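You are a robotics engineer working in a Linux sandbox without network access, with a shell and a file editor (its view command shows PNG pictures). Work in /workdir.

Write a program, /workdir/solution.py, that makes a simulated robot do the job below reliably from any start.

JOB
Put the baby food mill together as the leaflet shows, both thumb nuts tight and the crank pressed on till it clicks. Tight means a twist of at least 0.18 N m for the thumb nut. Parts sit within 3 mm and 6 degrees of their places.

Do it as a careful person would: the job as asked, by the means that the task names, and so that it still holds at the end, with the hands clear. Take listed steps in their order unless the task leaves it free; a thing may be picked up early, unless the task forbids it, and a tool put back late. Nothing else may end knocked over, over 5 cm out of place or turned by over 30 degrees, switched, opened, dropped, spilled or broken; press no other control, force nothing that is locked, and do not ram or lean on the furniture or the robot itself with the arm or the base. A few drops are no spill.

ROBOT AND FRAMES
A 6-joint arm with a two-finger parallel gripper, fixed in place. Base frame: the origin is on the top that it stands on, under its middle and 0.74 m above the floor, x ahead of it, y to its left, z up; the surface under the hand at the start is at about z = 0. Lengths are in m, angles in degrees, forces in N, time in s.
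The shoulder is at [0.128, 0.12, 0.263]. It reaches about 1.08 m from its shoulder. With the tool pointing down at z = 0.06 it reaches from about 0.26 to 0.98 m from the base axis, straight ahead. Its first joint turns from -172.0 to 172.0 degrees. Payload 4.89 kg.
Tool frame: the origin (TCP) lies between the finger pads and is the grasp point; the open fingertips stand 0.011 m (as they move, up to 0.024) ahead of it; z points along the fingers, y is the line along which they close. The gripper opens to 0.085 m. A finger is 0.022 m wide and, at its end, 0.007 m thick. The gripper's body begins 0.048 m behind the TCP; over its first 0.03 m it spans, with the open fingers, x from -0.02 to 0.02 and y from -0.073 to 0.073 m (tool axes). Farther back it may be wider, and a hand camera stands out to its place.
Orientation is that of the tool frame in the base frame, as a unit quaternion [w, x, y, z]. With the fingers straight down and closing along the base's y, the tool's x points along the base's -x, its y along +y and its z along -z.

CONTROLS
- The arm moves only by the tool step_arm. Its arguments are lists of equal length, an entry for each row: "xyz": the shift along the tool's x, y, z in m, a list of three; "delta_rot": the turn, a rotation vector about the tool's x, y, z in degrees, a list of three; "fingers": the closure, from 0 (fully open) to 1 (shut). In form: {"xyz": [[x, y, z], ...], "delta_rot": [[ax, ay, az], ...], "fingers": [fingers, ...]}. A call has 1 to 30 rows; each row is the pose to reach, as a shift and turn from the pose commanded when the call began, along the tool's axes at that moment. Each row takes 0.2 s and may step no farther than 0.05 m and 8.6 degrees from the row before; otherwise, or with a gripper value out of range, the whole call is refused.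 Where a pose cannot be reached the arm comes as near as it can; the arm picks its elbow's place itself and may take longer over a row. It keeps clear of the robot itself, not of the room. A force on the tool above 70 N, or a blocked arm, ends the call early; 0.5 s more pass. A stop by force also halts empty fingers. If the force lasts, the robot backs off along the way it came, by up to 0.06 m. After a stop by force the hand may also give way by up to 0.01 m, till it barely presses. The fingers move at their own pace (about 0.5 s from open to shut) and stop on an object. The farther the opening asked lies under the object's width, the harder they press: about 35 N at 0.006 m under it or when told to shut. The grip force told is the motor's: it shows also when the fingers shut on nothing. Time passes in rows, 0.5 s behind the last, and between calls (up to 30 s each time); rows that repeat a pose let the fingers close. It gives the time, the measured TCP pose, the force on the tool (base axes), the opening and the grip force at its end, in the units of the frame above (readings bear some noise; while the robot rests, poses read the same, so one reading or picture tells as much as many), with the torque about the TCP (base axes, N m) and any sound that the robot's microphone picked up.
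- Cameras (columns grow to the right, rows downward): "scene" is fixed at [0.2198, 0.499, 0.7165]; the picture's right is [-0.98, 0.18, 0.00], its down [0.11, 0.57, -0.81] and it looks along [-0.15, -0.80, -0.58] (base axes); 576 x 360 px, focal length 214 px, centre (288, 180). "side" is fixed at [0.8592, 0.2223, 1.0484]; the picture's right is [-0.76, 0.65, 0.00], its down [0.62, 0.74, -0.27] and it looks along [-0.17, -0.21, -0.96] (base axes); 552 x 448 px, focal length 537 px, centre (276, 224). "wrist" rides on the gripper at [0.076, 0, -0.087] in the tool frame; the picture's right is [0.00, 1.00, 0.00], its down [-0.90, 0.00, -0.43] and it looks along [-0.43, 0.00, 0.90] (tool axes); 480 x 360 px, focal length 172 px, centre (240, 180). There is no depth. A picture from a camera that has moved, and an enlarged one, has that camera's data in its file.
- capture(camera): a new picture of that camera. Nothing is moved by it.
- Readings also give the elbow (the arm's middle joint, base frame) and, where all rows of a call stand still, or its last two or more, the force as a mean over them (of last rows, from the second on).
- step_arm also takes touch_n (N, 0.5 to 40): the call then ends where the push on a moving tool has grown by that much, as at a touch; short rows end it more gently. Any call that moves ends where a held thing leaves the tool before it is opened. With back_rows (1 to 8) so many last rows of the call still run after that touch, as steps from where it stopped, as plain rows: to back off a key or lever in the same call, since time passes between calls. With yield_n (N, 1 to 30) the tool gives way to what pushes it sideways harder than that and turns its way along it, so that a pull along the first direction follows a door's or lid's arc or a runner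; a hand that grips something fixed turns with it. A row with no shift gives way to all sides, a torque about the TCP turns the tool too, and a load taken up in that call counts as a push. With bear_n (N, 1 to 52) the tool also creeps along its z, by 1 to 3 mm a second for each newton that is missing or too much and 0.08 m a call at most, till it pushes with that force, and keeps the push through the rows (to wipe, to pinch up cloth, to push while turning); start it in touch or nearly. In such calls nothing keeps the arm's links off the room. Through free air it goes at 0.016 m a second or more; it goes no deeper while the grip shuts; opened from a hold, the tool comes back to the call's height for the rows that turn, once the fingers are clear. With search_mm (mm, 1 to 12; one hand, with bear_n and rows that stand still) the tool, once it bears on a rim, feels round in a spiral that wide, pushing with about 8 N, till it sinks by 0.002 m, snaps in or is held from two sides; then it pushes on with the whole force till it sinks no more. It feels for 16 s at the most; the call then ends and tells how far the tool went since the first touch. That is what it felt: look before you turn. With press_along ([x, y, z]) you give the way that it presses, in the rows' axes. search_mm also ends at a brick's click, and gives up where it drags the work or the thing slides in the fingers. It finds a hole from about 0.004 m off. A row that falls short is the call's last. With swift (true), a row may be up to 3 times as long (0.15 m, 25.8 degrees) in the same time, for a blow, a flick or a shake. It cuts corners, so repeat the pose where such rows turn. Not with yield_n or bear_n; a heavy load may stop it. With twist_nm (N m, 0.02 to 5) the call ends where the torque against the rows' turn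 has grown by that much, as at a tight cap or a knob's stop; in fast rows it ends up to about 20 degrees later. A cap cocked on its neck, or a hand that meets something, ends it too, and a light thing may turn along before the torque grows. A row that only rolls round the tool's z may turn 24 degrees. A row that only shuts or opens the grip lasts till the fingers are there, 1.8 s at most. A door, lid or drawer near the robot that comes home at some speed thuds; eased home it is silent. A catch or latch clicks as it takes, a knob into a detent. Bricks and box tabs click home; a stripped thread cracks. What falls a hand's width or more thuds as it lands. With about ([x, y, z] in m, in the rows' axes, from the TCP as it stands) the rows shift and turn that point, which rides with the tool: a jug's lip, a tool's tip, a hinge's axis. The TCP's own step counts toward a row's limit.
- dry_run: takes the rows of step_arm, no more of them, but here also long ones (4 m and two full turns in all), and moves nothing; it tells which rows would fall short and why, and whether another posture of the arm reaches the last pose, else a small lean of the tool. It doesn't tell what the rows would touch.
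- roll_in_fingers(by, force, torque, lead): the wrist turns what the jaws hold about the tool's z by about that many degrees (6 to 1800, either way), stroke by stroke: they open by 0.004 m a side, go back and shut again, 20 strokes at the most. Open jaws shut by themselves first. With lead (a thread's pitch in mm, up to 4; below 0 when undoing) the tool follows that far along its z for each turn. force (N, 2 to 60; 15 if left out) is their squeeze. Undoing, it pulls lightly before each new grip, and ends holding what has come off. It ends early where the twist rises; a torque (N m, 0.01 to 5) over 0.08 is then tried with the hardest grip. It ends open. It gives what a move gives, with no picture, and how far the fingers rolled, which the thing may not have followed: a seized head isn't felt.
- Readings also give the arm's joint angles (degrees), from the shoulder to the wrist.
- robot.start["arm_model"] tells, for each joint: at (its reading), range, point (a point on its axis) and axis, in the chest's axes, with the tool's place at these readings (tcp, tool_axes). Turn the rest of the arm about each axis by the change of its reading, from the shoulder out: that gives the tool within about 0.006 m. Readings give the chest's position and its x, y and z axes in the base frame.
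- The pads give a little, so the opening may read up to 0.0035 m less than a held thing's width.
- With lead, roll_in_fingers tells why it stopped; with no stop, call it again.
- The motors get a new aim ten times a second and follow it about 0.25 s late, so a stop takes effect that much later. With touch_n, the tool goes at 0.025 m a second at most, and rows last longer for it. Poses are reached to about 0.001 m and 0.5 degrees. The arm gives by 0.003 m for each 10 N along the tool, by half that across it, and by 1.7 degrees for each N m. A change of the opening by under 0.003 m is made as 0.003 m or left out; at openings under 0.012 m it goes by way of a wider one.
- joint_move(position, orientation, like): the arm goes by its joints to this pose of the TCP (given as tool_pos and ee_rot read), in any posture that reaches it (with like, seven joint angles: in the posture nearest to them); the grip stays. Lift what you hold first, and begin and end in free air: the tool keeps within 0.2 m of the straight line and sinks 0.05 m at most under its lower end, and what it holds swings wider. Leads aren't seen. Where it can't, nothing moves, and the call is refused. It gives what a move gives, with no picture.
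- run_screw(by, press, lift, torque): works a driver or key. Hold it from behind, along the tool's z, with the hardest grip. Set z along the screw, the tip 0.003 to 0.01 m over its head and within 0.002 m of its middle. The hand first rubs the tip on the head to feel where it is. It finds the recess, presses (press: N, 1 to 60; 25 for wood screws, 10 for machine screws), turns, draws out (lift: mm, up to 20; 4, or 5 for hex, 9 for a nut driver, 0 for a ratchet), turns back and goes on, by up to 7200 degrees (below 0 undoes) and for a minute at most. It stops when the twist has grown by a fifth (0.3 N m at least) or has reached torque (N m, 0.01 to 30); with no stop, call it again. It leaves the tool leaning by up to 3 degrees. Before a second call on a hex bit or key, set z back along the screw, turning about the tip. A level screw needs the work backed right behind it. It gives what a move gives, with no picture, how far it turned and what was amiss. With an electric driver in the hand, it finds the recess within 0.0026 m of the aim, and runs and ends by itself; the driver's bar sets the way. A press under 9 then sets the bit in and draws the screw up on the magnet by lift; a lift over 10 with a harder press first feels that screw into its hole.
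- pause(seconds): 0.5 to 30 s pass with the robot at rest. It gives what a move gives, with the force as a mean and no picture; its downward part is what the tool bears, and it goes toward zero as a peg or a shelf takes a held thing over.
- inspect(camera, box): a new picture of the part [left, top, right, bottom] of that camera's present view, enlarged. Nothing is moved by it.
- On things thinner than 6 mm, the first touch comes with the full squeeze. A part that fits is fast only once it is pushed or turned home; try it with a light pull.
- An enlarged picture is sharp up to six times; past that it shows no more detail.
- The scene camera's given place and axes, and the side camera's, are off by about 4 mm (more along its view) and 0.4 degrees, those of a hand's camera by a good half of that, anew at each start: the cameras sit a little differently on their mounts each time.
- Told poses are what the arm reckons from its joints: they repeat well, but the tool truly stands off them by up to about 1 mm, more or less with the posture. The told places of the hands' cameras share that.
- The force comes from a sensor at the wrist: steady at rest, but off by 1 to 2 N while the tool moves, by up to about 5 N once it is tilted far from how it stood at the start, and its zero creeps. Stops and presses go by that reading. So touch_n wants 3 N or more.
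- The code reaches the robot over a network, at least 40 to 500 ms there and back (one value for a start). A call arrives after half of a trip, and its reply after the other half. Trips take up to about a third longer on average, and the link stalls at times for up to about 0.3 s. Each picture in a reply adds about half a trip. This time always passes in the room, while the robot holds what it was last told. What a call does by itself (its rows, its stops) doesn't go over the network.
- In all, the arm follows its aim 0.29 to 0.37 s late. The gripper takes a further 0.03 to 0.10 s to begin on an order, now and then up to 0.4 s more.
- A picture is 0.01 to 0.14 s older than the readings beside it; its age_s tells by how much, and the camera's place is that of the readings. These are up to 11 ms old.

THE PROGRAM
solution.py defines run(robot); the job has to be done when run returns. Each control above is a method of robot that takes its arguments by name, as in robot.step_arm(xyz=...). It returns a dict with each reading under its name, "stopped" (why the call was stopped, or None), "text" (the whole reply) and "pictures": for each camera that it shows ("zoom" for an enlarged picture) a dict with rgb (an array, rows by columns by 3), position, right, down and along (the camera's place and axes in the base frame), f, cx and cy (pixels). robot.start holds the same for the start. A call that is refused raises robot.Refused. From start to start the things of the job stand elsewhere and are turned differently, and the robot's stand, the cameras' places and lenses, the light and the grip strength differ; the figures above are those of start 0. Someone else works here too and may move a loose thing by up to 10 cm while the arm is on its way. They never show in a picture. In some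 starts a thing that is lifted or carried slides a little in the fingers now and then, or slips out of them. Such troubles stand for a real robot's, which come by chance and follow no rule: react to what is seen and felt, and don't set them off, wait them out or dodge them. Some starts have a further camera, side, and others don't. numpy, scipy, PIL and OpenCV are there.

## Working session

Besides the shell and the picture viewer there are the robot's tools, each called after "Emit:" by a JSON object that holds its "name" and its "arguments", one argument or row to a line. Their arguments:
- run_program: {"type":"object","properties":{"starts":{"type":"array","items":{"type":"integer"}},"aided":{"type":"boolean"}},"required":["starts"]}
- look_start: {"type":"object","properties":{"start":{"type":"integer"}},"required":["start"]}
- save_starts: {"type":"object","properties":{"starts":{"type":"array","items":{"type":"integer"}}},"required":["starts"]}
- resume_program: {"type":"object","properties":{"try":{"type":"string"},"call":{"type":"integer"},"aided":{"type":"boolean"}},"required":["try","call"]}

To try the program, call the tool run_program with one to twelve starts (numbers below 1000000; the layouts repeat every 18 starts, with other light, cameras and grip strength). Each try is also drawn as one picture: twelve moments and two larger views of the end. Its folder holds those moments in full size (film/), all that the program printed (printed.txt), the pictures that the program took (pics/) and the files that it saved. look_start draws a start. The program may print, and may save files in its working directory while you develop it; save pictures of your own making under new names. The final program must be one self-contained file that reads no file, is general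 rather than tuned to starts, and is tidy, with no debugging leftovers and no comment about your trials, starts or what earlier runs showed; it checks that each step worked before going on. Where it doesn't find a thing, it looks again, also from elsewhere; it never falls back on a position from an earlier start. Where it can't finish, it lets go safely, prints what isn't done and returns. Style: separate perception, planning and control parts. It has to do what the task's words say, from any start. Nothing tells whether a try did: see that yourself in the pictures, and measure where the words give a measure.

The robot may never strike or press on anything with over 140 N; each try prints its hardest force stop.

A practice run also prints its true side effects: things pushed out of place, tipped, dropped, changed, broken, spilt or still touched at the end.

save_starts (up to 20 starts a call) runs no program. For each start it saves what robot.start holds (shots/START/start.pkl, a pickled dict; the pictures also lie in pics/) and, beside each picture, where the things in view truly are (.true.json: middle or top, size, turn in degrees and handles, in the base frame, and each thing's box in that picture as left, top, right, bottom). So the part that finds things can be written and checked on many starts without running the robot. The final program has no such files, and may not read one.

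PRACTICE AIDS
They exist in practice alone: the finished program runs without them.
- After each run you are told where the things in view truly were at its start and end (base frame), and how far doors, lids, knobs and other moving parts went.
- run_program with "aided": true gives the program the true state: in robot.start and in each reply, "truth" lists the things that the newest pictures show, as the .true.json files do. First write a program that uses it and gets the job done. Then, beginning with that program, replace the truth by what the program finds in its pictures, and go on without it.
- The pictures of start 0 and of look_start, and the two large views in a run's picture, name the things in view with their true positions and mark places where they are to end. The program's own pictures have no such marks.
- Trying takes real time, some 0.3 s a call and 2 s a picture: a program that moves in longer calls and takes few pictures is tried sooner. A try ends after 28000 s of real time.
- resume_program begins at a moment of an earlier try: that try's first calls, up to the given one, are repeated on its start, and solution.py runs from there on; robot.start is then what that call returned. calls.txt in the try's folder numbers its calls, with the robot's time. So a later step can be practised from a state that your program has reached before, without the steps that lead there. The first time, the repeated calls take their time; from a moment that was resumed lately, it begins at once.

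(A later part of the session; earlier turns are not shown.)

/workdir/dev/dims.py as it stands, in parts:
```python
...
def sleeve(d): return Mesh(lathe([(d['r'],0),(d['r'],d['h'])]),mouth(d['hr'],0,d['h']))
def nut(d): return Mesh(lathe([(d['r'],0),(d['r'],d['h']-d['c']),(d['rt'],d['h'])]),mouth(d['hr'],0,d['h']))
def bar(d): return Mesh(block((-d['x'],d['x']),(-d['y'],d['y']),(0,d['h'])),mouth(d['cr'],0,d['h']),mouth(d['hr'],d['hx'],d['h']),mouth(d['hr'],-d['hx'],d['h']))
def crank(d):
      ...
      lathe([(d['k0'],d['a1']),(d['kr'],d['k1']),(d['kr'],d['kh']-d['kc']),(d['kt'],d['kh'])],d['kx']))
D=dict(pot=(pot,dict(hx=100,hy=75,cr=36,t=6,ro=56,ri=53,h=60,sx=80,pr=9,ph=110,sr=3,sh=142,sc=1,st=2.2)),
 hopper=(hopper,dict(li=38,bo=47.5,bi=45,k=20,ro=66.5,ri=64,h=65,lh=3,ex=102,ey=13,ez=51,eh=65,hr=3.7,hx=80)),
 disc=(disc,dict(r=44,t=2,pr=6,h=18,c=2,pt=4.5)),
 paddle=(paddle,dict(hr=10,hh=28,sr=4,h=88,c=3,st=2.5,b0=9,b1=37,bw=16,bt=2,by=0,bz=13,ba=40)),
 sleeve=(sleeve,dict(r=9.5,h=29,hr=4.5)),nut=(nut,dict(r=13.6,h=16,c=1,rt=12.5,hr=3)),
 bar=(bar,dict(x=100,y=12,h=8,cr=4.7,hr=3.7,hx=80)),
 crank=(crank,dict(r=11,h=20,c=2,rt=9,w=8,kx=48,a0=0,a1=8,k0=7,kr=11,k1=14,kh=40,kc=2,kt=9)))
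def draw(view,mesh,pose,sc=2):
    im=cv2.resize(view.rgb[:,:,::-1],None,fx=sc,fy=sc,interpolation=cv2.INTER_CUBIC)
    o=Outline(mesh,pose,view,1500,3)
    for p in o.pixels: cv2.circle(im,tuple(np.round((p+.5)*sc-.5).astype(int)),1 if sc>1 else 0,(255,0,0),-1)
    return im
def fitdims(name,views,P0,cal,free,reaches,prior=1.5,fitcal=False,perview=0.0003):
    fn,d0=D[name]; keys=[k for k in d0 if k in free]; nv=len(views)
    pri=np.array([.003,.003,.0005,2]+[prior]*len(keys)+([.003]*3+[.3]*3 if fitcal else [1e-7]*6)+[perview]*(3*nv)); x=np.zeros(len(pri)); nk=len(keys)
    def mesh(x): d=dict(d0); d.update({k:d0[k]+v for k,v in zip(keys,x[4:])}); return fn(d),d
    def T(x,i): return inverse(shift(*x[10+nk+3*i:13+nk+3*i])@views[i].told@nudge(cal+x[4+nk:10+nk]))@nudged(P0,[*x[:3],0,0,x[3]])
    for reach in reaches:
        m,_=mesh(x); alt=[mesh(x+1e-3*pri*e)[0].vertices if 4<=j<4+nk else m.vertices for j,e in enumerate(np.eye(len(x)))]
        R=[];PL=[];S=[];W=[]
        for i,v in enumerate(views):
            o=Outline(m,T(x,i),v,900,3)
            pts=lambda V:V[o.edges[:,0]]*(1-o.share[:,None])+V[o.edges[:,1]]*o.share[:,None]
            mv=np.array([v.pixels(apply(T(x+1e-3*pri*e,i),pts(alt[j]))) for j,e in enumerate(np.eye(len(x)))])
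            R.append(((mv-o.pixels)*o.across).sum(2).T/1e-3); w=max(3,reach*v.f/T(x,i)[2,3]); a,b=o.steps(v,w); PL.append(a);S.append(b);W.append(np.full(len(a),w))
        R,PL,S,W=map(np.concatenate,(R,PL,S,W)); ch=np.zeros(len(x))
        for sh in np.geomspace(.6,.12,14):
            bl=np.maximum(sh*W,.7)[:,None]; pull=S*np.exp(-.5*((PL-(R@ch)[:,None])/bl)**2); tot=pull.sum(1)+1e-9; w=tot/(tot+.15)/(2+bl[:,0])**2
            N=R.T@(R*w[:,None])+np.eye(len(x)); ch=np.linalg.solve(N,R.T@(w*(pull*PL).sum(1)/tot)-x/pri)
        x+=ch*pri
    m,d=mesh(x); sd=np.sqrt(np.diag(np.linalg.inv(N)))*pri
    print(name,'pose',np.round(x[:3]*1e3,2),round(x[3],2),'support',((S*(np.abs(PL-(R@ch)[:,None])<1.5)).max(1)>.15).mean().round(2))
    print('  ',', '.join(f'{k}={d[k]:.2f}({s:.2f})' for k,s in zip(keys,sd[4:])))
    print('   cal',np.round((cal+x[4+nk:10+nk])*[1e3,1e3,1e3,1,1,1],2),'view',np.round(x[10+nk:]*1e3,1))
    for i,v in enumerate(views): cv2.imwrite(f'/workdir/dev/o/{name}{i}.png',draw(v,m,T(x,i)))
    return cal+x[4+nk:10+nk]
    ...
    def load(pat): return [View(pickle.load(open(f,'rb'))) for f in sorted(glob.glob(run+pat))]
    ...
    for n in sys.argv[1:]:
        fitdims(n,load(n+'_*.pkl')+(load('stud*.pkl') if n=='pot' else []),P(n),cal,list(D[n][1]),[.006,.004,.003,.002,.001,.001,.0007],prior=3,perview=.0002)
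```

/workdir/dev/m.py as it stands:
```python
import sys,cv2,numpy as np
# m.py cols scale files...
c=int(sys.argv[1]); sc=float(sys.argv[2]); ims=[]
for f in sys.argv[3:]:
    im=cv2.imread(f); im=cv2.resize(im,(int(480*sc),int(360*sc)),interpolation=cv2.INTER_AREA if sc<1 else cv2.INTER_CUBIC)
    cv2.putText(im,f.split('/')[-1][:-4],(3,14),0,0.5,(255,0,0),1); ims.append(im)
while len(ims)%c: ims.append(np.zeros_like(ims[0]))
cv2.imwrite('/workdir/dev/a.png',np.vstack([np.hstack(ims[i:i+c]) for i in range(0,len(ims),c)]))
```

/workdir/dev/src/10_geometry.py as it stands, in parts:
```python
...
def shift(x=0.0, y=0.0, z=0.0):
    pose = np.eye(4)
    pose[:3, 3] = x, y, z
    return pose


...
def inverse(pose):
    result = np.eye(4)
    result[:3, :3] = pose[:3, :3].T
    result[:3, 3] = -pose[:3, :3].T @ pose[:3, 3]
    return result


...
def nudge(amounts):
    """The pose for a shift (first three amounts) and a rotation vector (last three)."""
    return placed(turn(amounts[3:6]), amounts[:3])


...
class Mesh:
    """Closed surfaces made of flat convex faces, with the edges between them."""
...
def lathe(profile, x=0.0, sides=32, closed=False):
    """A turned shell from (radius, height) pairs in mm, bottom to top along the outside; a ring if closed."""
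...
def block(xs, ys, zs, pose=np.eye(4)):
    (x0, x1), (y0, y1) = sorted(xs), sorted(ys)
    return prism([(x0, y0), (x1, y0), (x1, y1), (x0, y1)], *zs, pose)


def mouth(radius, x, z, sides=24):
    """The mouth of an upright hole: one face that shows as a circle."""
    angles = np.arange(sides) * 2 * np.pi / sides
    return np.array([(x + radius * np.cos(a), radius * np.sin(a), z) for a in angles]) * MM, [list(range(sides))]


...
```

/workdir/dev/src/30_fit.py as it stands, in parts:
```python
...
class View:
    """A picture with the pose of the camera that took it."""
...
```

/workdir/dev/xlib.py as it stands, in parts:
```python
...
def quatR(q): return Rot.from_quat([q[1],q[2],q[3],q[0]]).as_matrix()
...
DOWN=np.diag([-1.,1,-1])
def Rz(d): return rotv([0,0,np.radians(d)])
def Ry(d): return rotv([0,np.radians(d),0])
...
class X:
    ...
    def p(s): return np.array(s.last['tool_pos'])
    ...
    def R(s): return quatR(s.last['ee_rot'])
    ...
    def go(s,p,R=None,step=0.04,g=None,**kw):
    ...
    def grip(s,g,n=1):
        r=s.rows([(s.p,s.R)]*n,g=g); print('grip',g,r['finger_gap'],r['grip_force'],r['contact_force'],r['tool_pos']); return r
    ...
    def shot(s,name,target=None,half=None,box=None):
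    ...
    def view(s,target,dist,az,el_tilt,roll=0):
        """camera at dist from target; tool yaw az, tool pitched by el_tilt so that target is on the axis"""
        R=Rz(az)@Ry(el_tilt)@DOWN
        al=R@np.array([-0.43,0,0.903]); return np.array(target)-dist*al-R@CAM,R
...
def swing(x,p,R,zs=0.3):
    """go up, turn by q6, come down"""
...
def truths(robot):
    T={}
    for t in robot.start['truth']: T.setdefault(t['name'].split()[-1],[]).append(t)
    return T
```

View /workdir/dev/a.png

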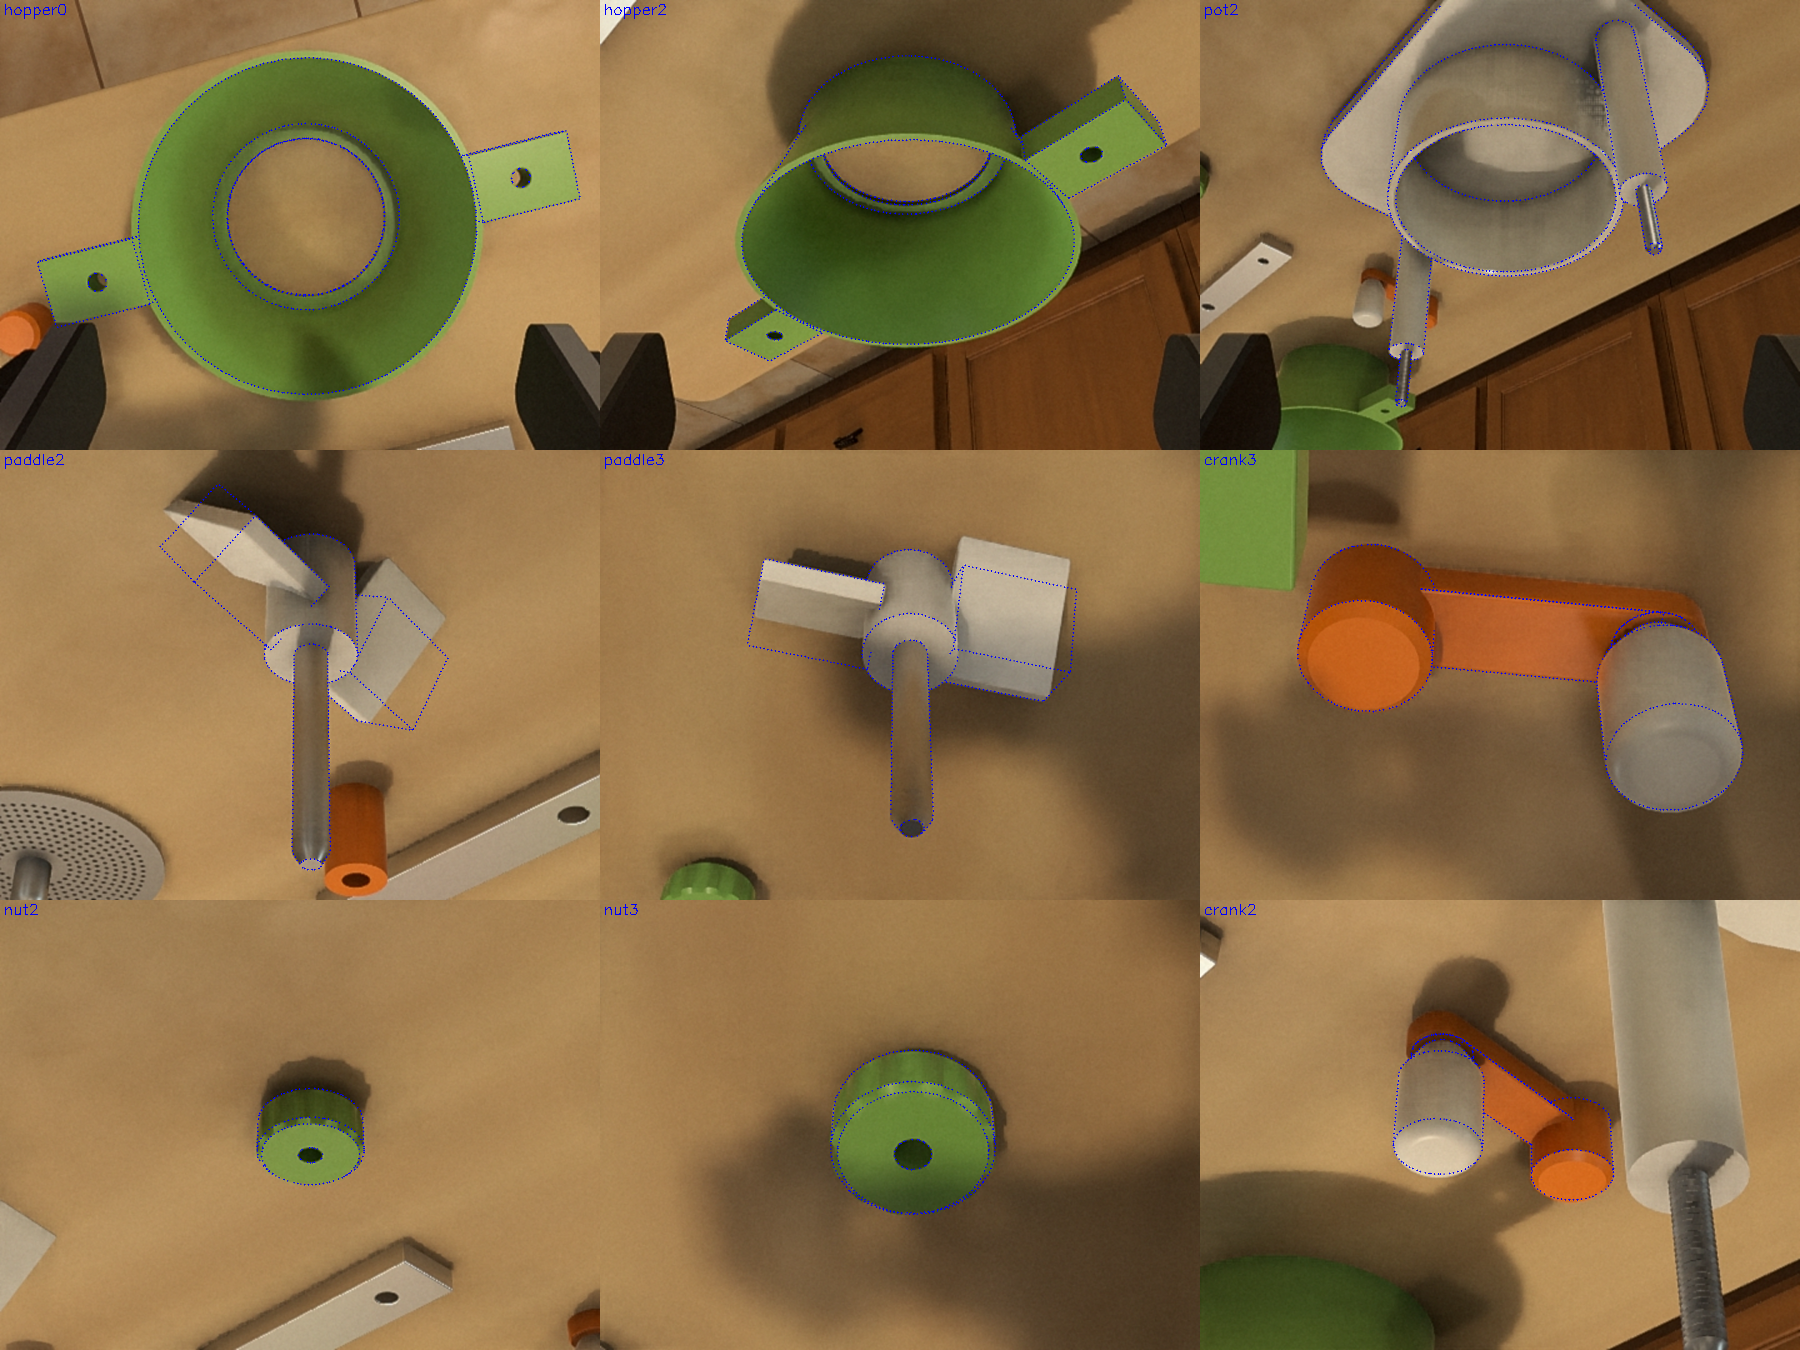

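```bash
cd /workdir; python3 - <<'E'
import re
s=open('dev/dims.py').read()
s=s.replace("hx=100,hy=75,cr=36,t=6,ro=56,ri=53,h=60,sx=80,pr=9,ph=110,sr=3,sh=142,sc=1,st=2.2","hx=100,hy=75,cr=37,t=11,ro=59,ri=55,h=65,sx=82.2,pr=9.2,ph=112,sr=3,sh=142,sc=1.5,st=2")
s=s.replace("li=38,bo=47.5,bi=45,k=20,ro=66.5,ri=64,h=65,lh=3,ex=102,ey=13,ez=51,eh=65,hr=3.7,hx=80","li=38,bo=48,bi=45,k=14,ro=66.6,ri=63.6,h=65,lh=3,ex=102.2,ey=13,ez=53,eh=65,hr=3.5,hx=82.2")
s=s.replace("hr=10,hh=28,sr=4,h=88,c=3,st=2.5,b0=9,b1=37,bw=16,bt=2,by=0,bz=13,ba=40","hr=11,hh=30,sr=4,h=88,c=3.5,st=2.2,b0=9,b1=37,bw=18,bt=2,by=0,bz=13,ba=-35")
s=s.replace("lathe([(d['r'],0),(d['r'],d['h']-d['c']),(d['rt'],d['h'])]),mouth(d['hr'],0,d['h']))\ndef bar","lathe([(d['r'],d['z0']),(d['r'],d['h']-d['c']),(d['rt'],d['h'])]),mouth(d['hr'],0,d['h']))\ndef bar").replace("r=13.6,h=16,c=1,rt=12.5,hr=3","r=14.3,h=16,c=1.2,rt=13,hr=3.2,z0=4")
s=s.replace("r=11,h=20,c=2,rt=9,w=8,kx=48,a0=0,a1=8,k0=7,kr=11,k1=14,kh=40,kc=2,kt=9","r=11,h=20,c=2,rt=9,w=8,kx=49,a0=0,a1=8,k0=6,kr=10.5,k1=16,kh=40,kc=2.5,kt=8.5")
s=s.replace("[.006,.004,.003,.002,.001,.001,.0007],prior=3,perview=.0002","[.002,.0015,.001,.001,.0007,.0005] if n!='paddle' else [.005,.003,.002,.001,.001,.0007],prior=1,perview=.0002")
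s=s.replace("pri=np.array([.003,.003,.0005,2]","pri=np.array([.003,.003,.00005,2]").replace("hr=3.7,hx=80)),\n crank","hr=3.5,hx=82.2)),\n crank")
s=s.replace(",'view',np.round(x[10+nk:]*1e3,1))",")")
open('dev/dims.py','w').write(s)
E
python3 dev/dims.py pot hopper disc paddle sleeve nut crank | grep -v '   cal'; cd dev/o;  python3 ../m.py 3 1.1 hopper2.png paddle2.png paddle3.png crank3.png disc2.png ../../runs/004_start0/nut_-150.png
```

```text
bar pose [ 0.38 -0.5  -0.02] -0.05 support 0.92
   cr=4.56(0.15), hr=3.54(0.12), hx=82.21(0.19)
pot pose [-0.16 -0.35  0.01] -0.1 support 0.85
   hx=99.86(0.08), hy=74.68(0.07), cr=37.23(0.28), t=12.30(0.17), ro=58.94(0.04), ri=55.02(0.04), h=65.84(0.13), sx=82.22(0.05), pr=9.25(0.03), ph=112.43(0.14), sr=2.96(0.04), sh=142.31(0.18), sc=1.58(0.26), st=2.02(0.08)
hopper pose [0.42 0.21 0.01] -0.31 support 0.93
   li=38.03(0.09), bo=48.15(0.24), bi=44.90(0.13), k=13.99(0.73), ro=66.37(0.07), ri=63.70(0.07), h=65.08(0.18), lh=2.53(0.31), ex=102.25(0.15), ey=12.99(0.08), ez=53.23(0.37), eh=64.75(0.22), hr=3.49(0.16), hx=82.37(0.24)
disc pose [-0.14 -0.12 -0.01] 0.38 support 0.94
   r=44.01(0.04), t=1.92(0.16), pr=6.04(0.06), h=17.80(0.25), c=1.75(0.36), pt=4.55(0.08)
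paddle pose [ 0.59 -0.2   0.01] -0.5 support 0.9
   hr=11.10(0.05), hh=30.22(0.19), sr=4.04(0.04), h=88.08(0.21), c=3.44(0.42), st=2.21(0.09), b0=8.65(0.09), b1=37.21(0.07), bw=17.92(0.06), bt=0.01(0.06), by=2.91(0.09), bz=11.05(0.17), ba=-34.91(0.23)
sleeve pose [0.25 0.11 0.01] 0.22 support 0.97
   r=9.51(0.03), h=29.08(0.14), hr=4.30(0.05)
nut pose [ 0.34 -0.4   0.  ] -0.17 support 0.73
   r=14.43(0.04), h=15.86(0.19), c=1.28(0.13), rt=13.15(0.04), hr=3.25(0.06), z0=5.16(0.23)
crank pose [ 0.68  0.03 -0.  ] 0.38 support 0.88
   r=10.98(0.03), h=20.13(0.16), c=2.17(0.14), rt=9.10(0.04), w=7.99(0.03), kx=49.11(0.06), a0=0.99(0.18), a1=7.44(0.15), k0=5.75(0.19), kr=10.58(0.04), k1=15.98(0.22), kh=37.50(0.15), kc=2.02(0.75), kt=10.44(0.04)
```

View /workdir/dev/a.png

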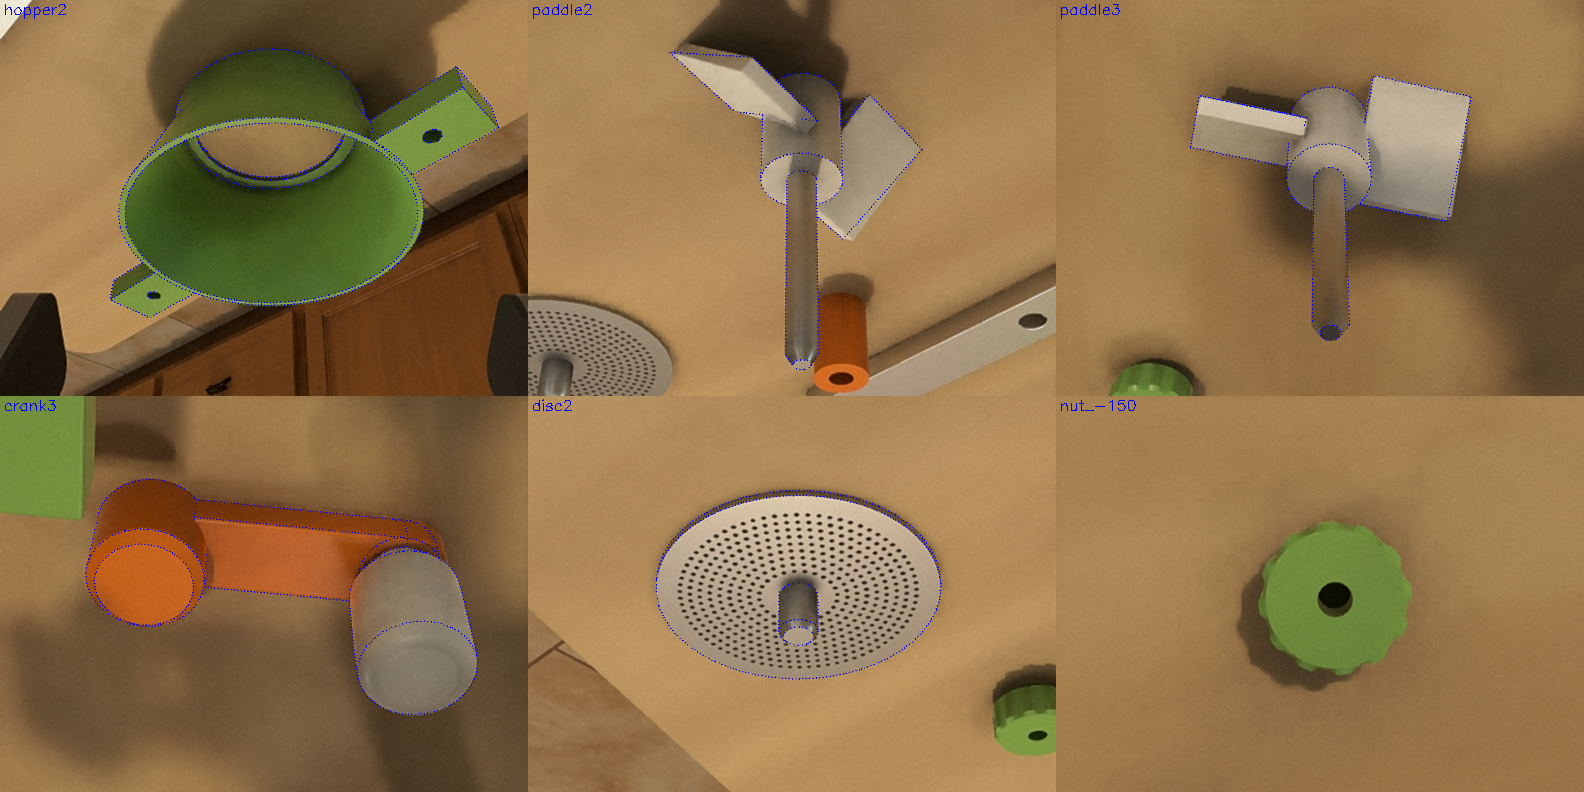

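```bash
cd /workdir
cat > dev/pads.py <<'E'
from dims import *
import dims
run='/workdir/runs/003_start0/'
cal=np.array([-2.55e-3,-.01e-3,-.59e-3,.17,.18,-.06])
def pads(d):
    return Mesh(*[block((-d['w'],d['w']),(k*d['g'],k*(d['g']+d['t'])),(d['z0'],d['z1'])) for k in (-1,1)])
for n,g,z in [('f_open_z',42.5,11),('f_half_z',21.2,21),('f_shut_z',0.3,24)]:
    pk=pickle.load(open(run+n+'.pkl','rb')); v=View(pk); tool=shift(*pk['p']); tool[:3,:3]=pk['R']
    C=inverse(tool)@v.told; print(np.round(C,4), pk['gap'],v.f)
    c,s=np.cos(np.radians(25.5)),np.sin(np.radians(25.5))
    C[:3,:3]=np.array([[0,1,0],[-c,0,-s],[-s,0,c]]).T
    v.told=v.pose=C
    D['pads']=(pads,dict(w=11,g=g,t=6.5,z0=z-37.5,z1=z))
    m=pads(D['pads'][1]); cv2.imwrite(f'/workdir/dev/o/{n}.png',draw(v,m,inverse(C@nudge(cal))))
E
cd dev; python3 pads.py; python3 m.py 2 1.8 o/f_*.png
```

```text
[[-1.600e-03 -9.030e-01 -4.297e-01  7.550e-02]
 [ 1.000e+00 -2.100e-03  7.000e-04 -2.000e-04]
 [-1.500e-03 -4.297e-01  9.030e-01 -8.650e-02]
 [ 0.000e+00  0.000e+00  0.000e+00  1.000e+00]] 0.0853 344.0
[[-1.600e-03 -9.030e-01 -4.297e-01  7.550e-02]
 [ 1.000e+00 -1.200e-03 -1.300e-03  4.000e-04]
 [ 7.000e-04 -4.297e-01  9.030e-01 -8.640e-02]
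 [ 0.000e+00  0.000e+00  0.000e+00  1.000e+00]] 0.0424 516.0
[[-1.600e-03 -9.030e-01 -4.297e-01  7.550e-02]
 [ 1.000e+00 -1.200e-03 -1.400e-03  4.000e-04]
 [ 8.000e-04 -4.297e-01  9.030e-01 -8.640e-02]
 [ 0.000e+00  0.000e+00  0.000e+00  1.000e+00]] 0.0 1032.0
```

View /workdir/dev/a.png

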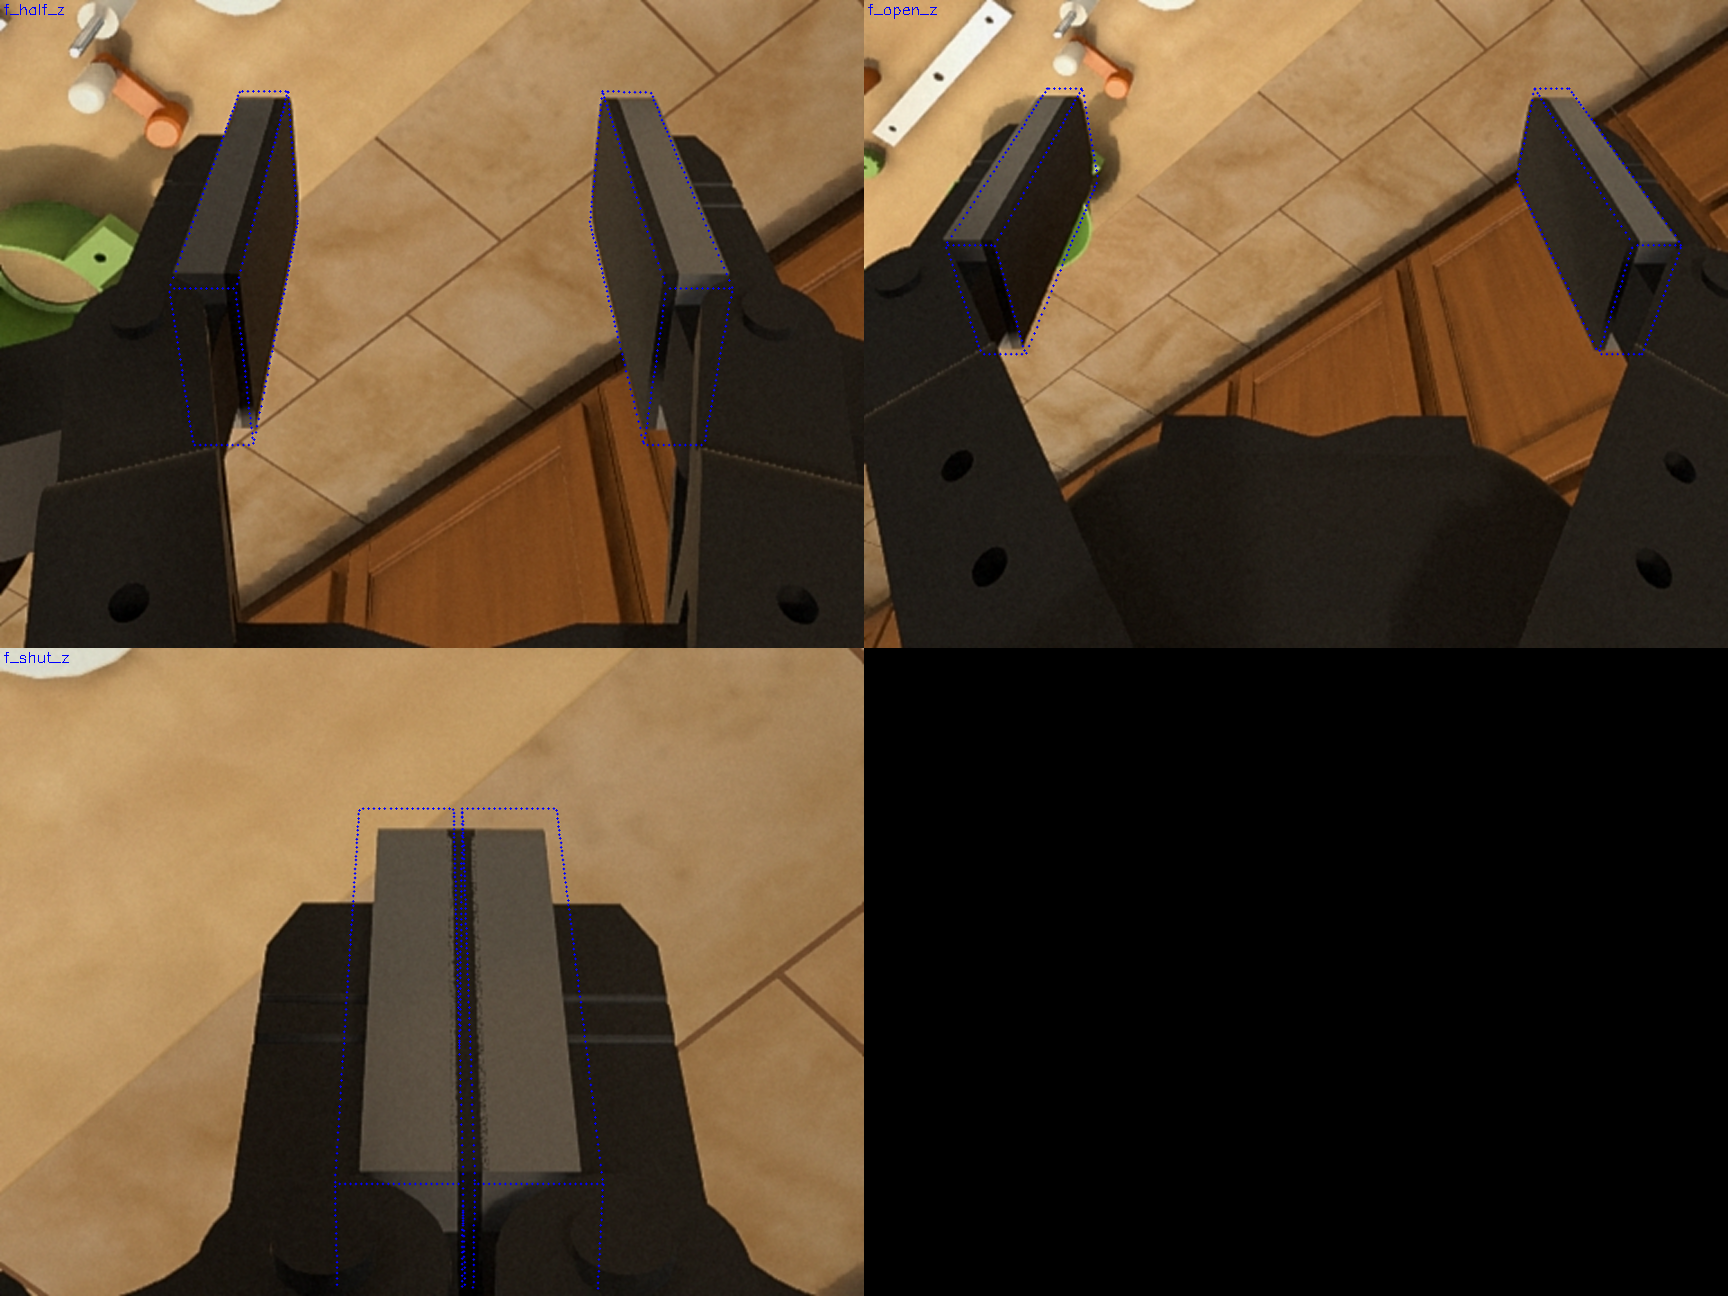

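```bash
cd /workdir; python3 - <<'E'
import pickle,numpy as np
exec(open('dev/xlib.py').read())
A=[]
for s in range(18):
    d=pickle.load(open(f'shots/{s}/start.pkl','rb')); w=d['pictures']['wrist']; R=quatR(d['ee_rot'])
    A.append(np.r_[R.T@(w['position']-d['tool_pos'])*1e3,np.degrees(np.arcsin(-(R.T@w['along'])[0]))])
print(np.mean(A,0),np.std(A,0))
E
cat > dev/e3.py <<'E'
def run(robot):
    x=X(robot); T=truths(robot); pickle.dump(T,open('truth.pkl','wb'))
    x.go([x.p[0],x.p[1],0.48])
    a=np.degrees(np.arctan2(x.p[1],x.p[0]))
    swing(x,Rz(a)@[0.62,0,0.52],Rz(a)@Ry(-5)@DOWN,0.48); x.shot('first')
    pot=np.array(T['pot'][0]['centre']); hop=np.array(T['hopper'][0]['centre']); a=np.degrees(np.arctan2(hop[1],hop[0]))
    swing(x,Rz(a-8)@[0.74,0,0.42],Rz(a-8)@Ry(-5)@DOWN,0.42); x.shot('kit'); x.shot('kitL',box=[60,30,300,210]); x.shot('kitR',box=[180,30,420,210])
    swing(x,Rz(a-12)@[0.5,0,0.58],Rz(a+60)@Ry(10)@DOWN,0.5); x.shot('leaf')
    ap=np.degrees(np.arctan2(pot[1],pot[0]))
    for i,(az,tilt) in enumerate([(90,0),(150,15),(0,0),(-90,10),(-150,20)]):
        c=np.array([pot[0],pot[1],0.08]); p,R=x.view(c,0.32,ap+az,tilt)
        swing(x,p,R,0.36 if i==0 else 0.3); x.shot(f'pot{i}',c,0.11)
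        if i==3:
            x.shot('padopen',box=[144,160,336,304]); x.grip(0.65); x.shot('pad65',box=[184,170,296,254]); x.grip(0)
E
cat dev/xlib.py dev/e3.py > solution.py
cat > dev/brief.py <<'E'
E
```

```text
[ 7.57318044e+01  4.63300854e-03 -8.64415269e+01  2.55014282e+01] [0.16700928 0.23880844 0.13809057 0.05662143]
```

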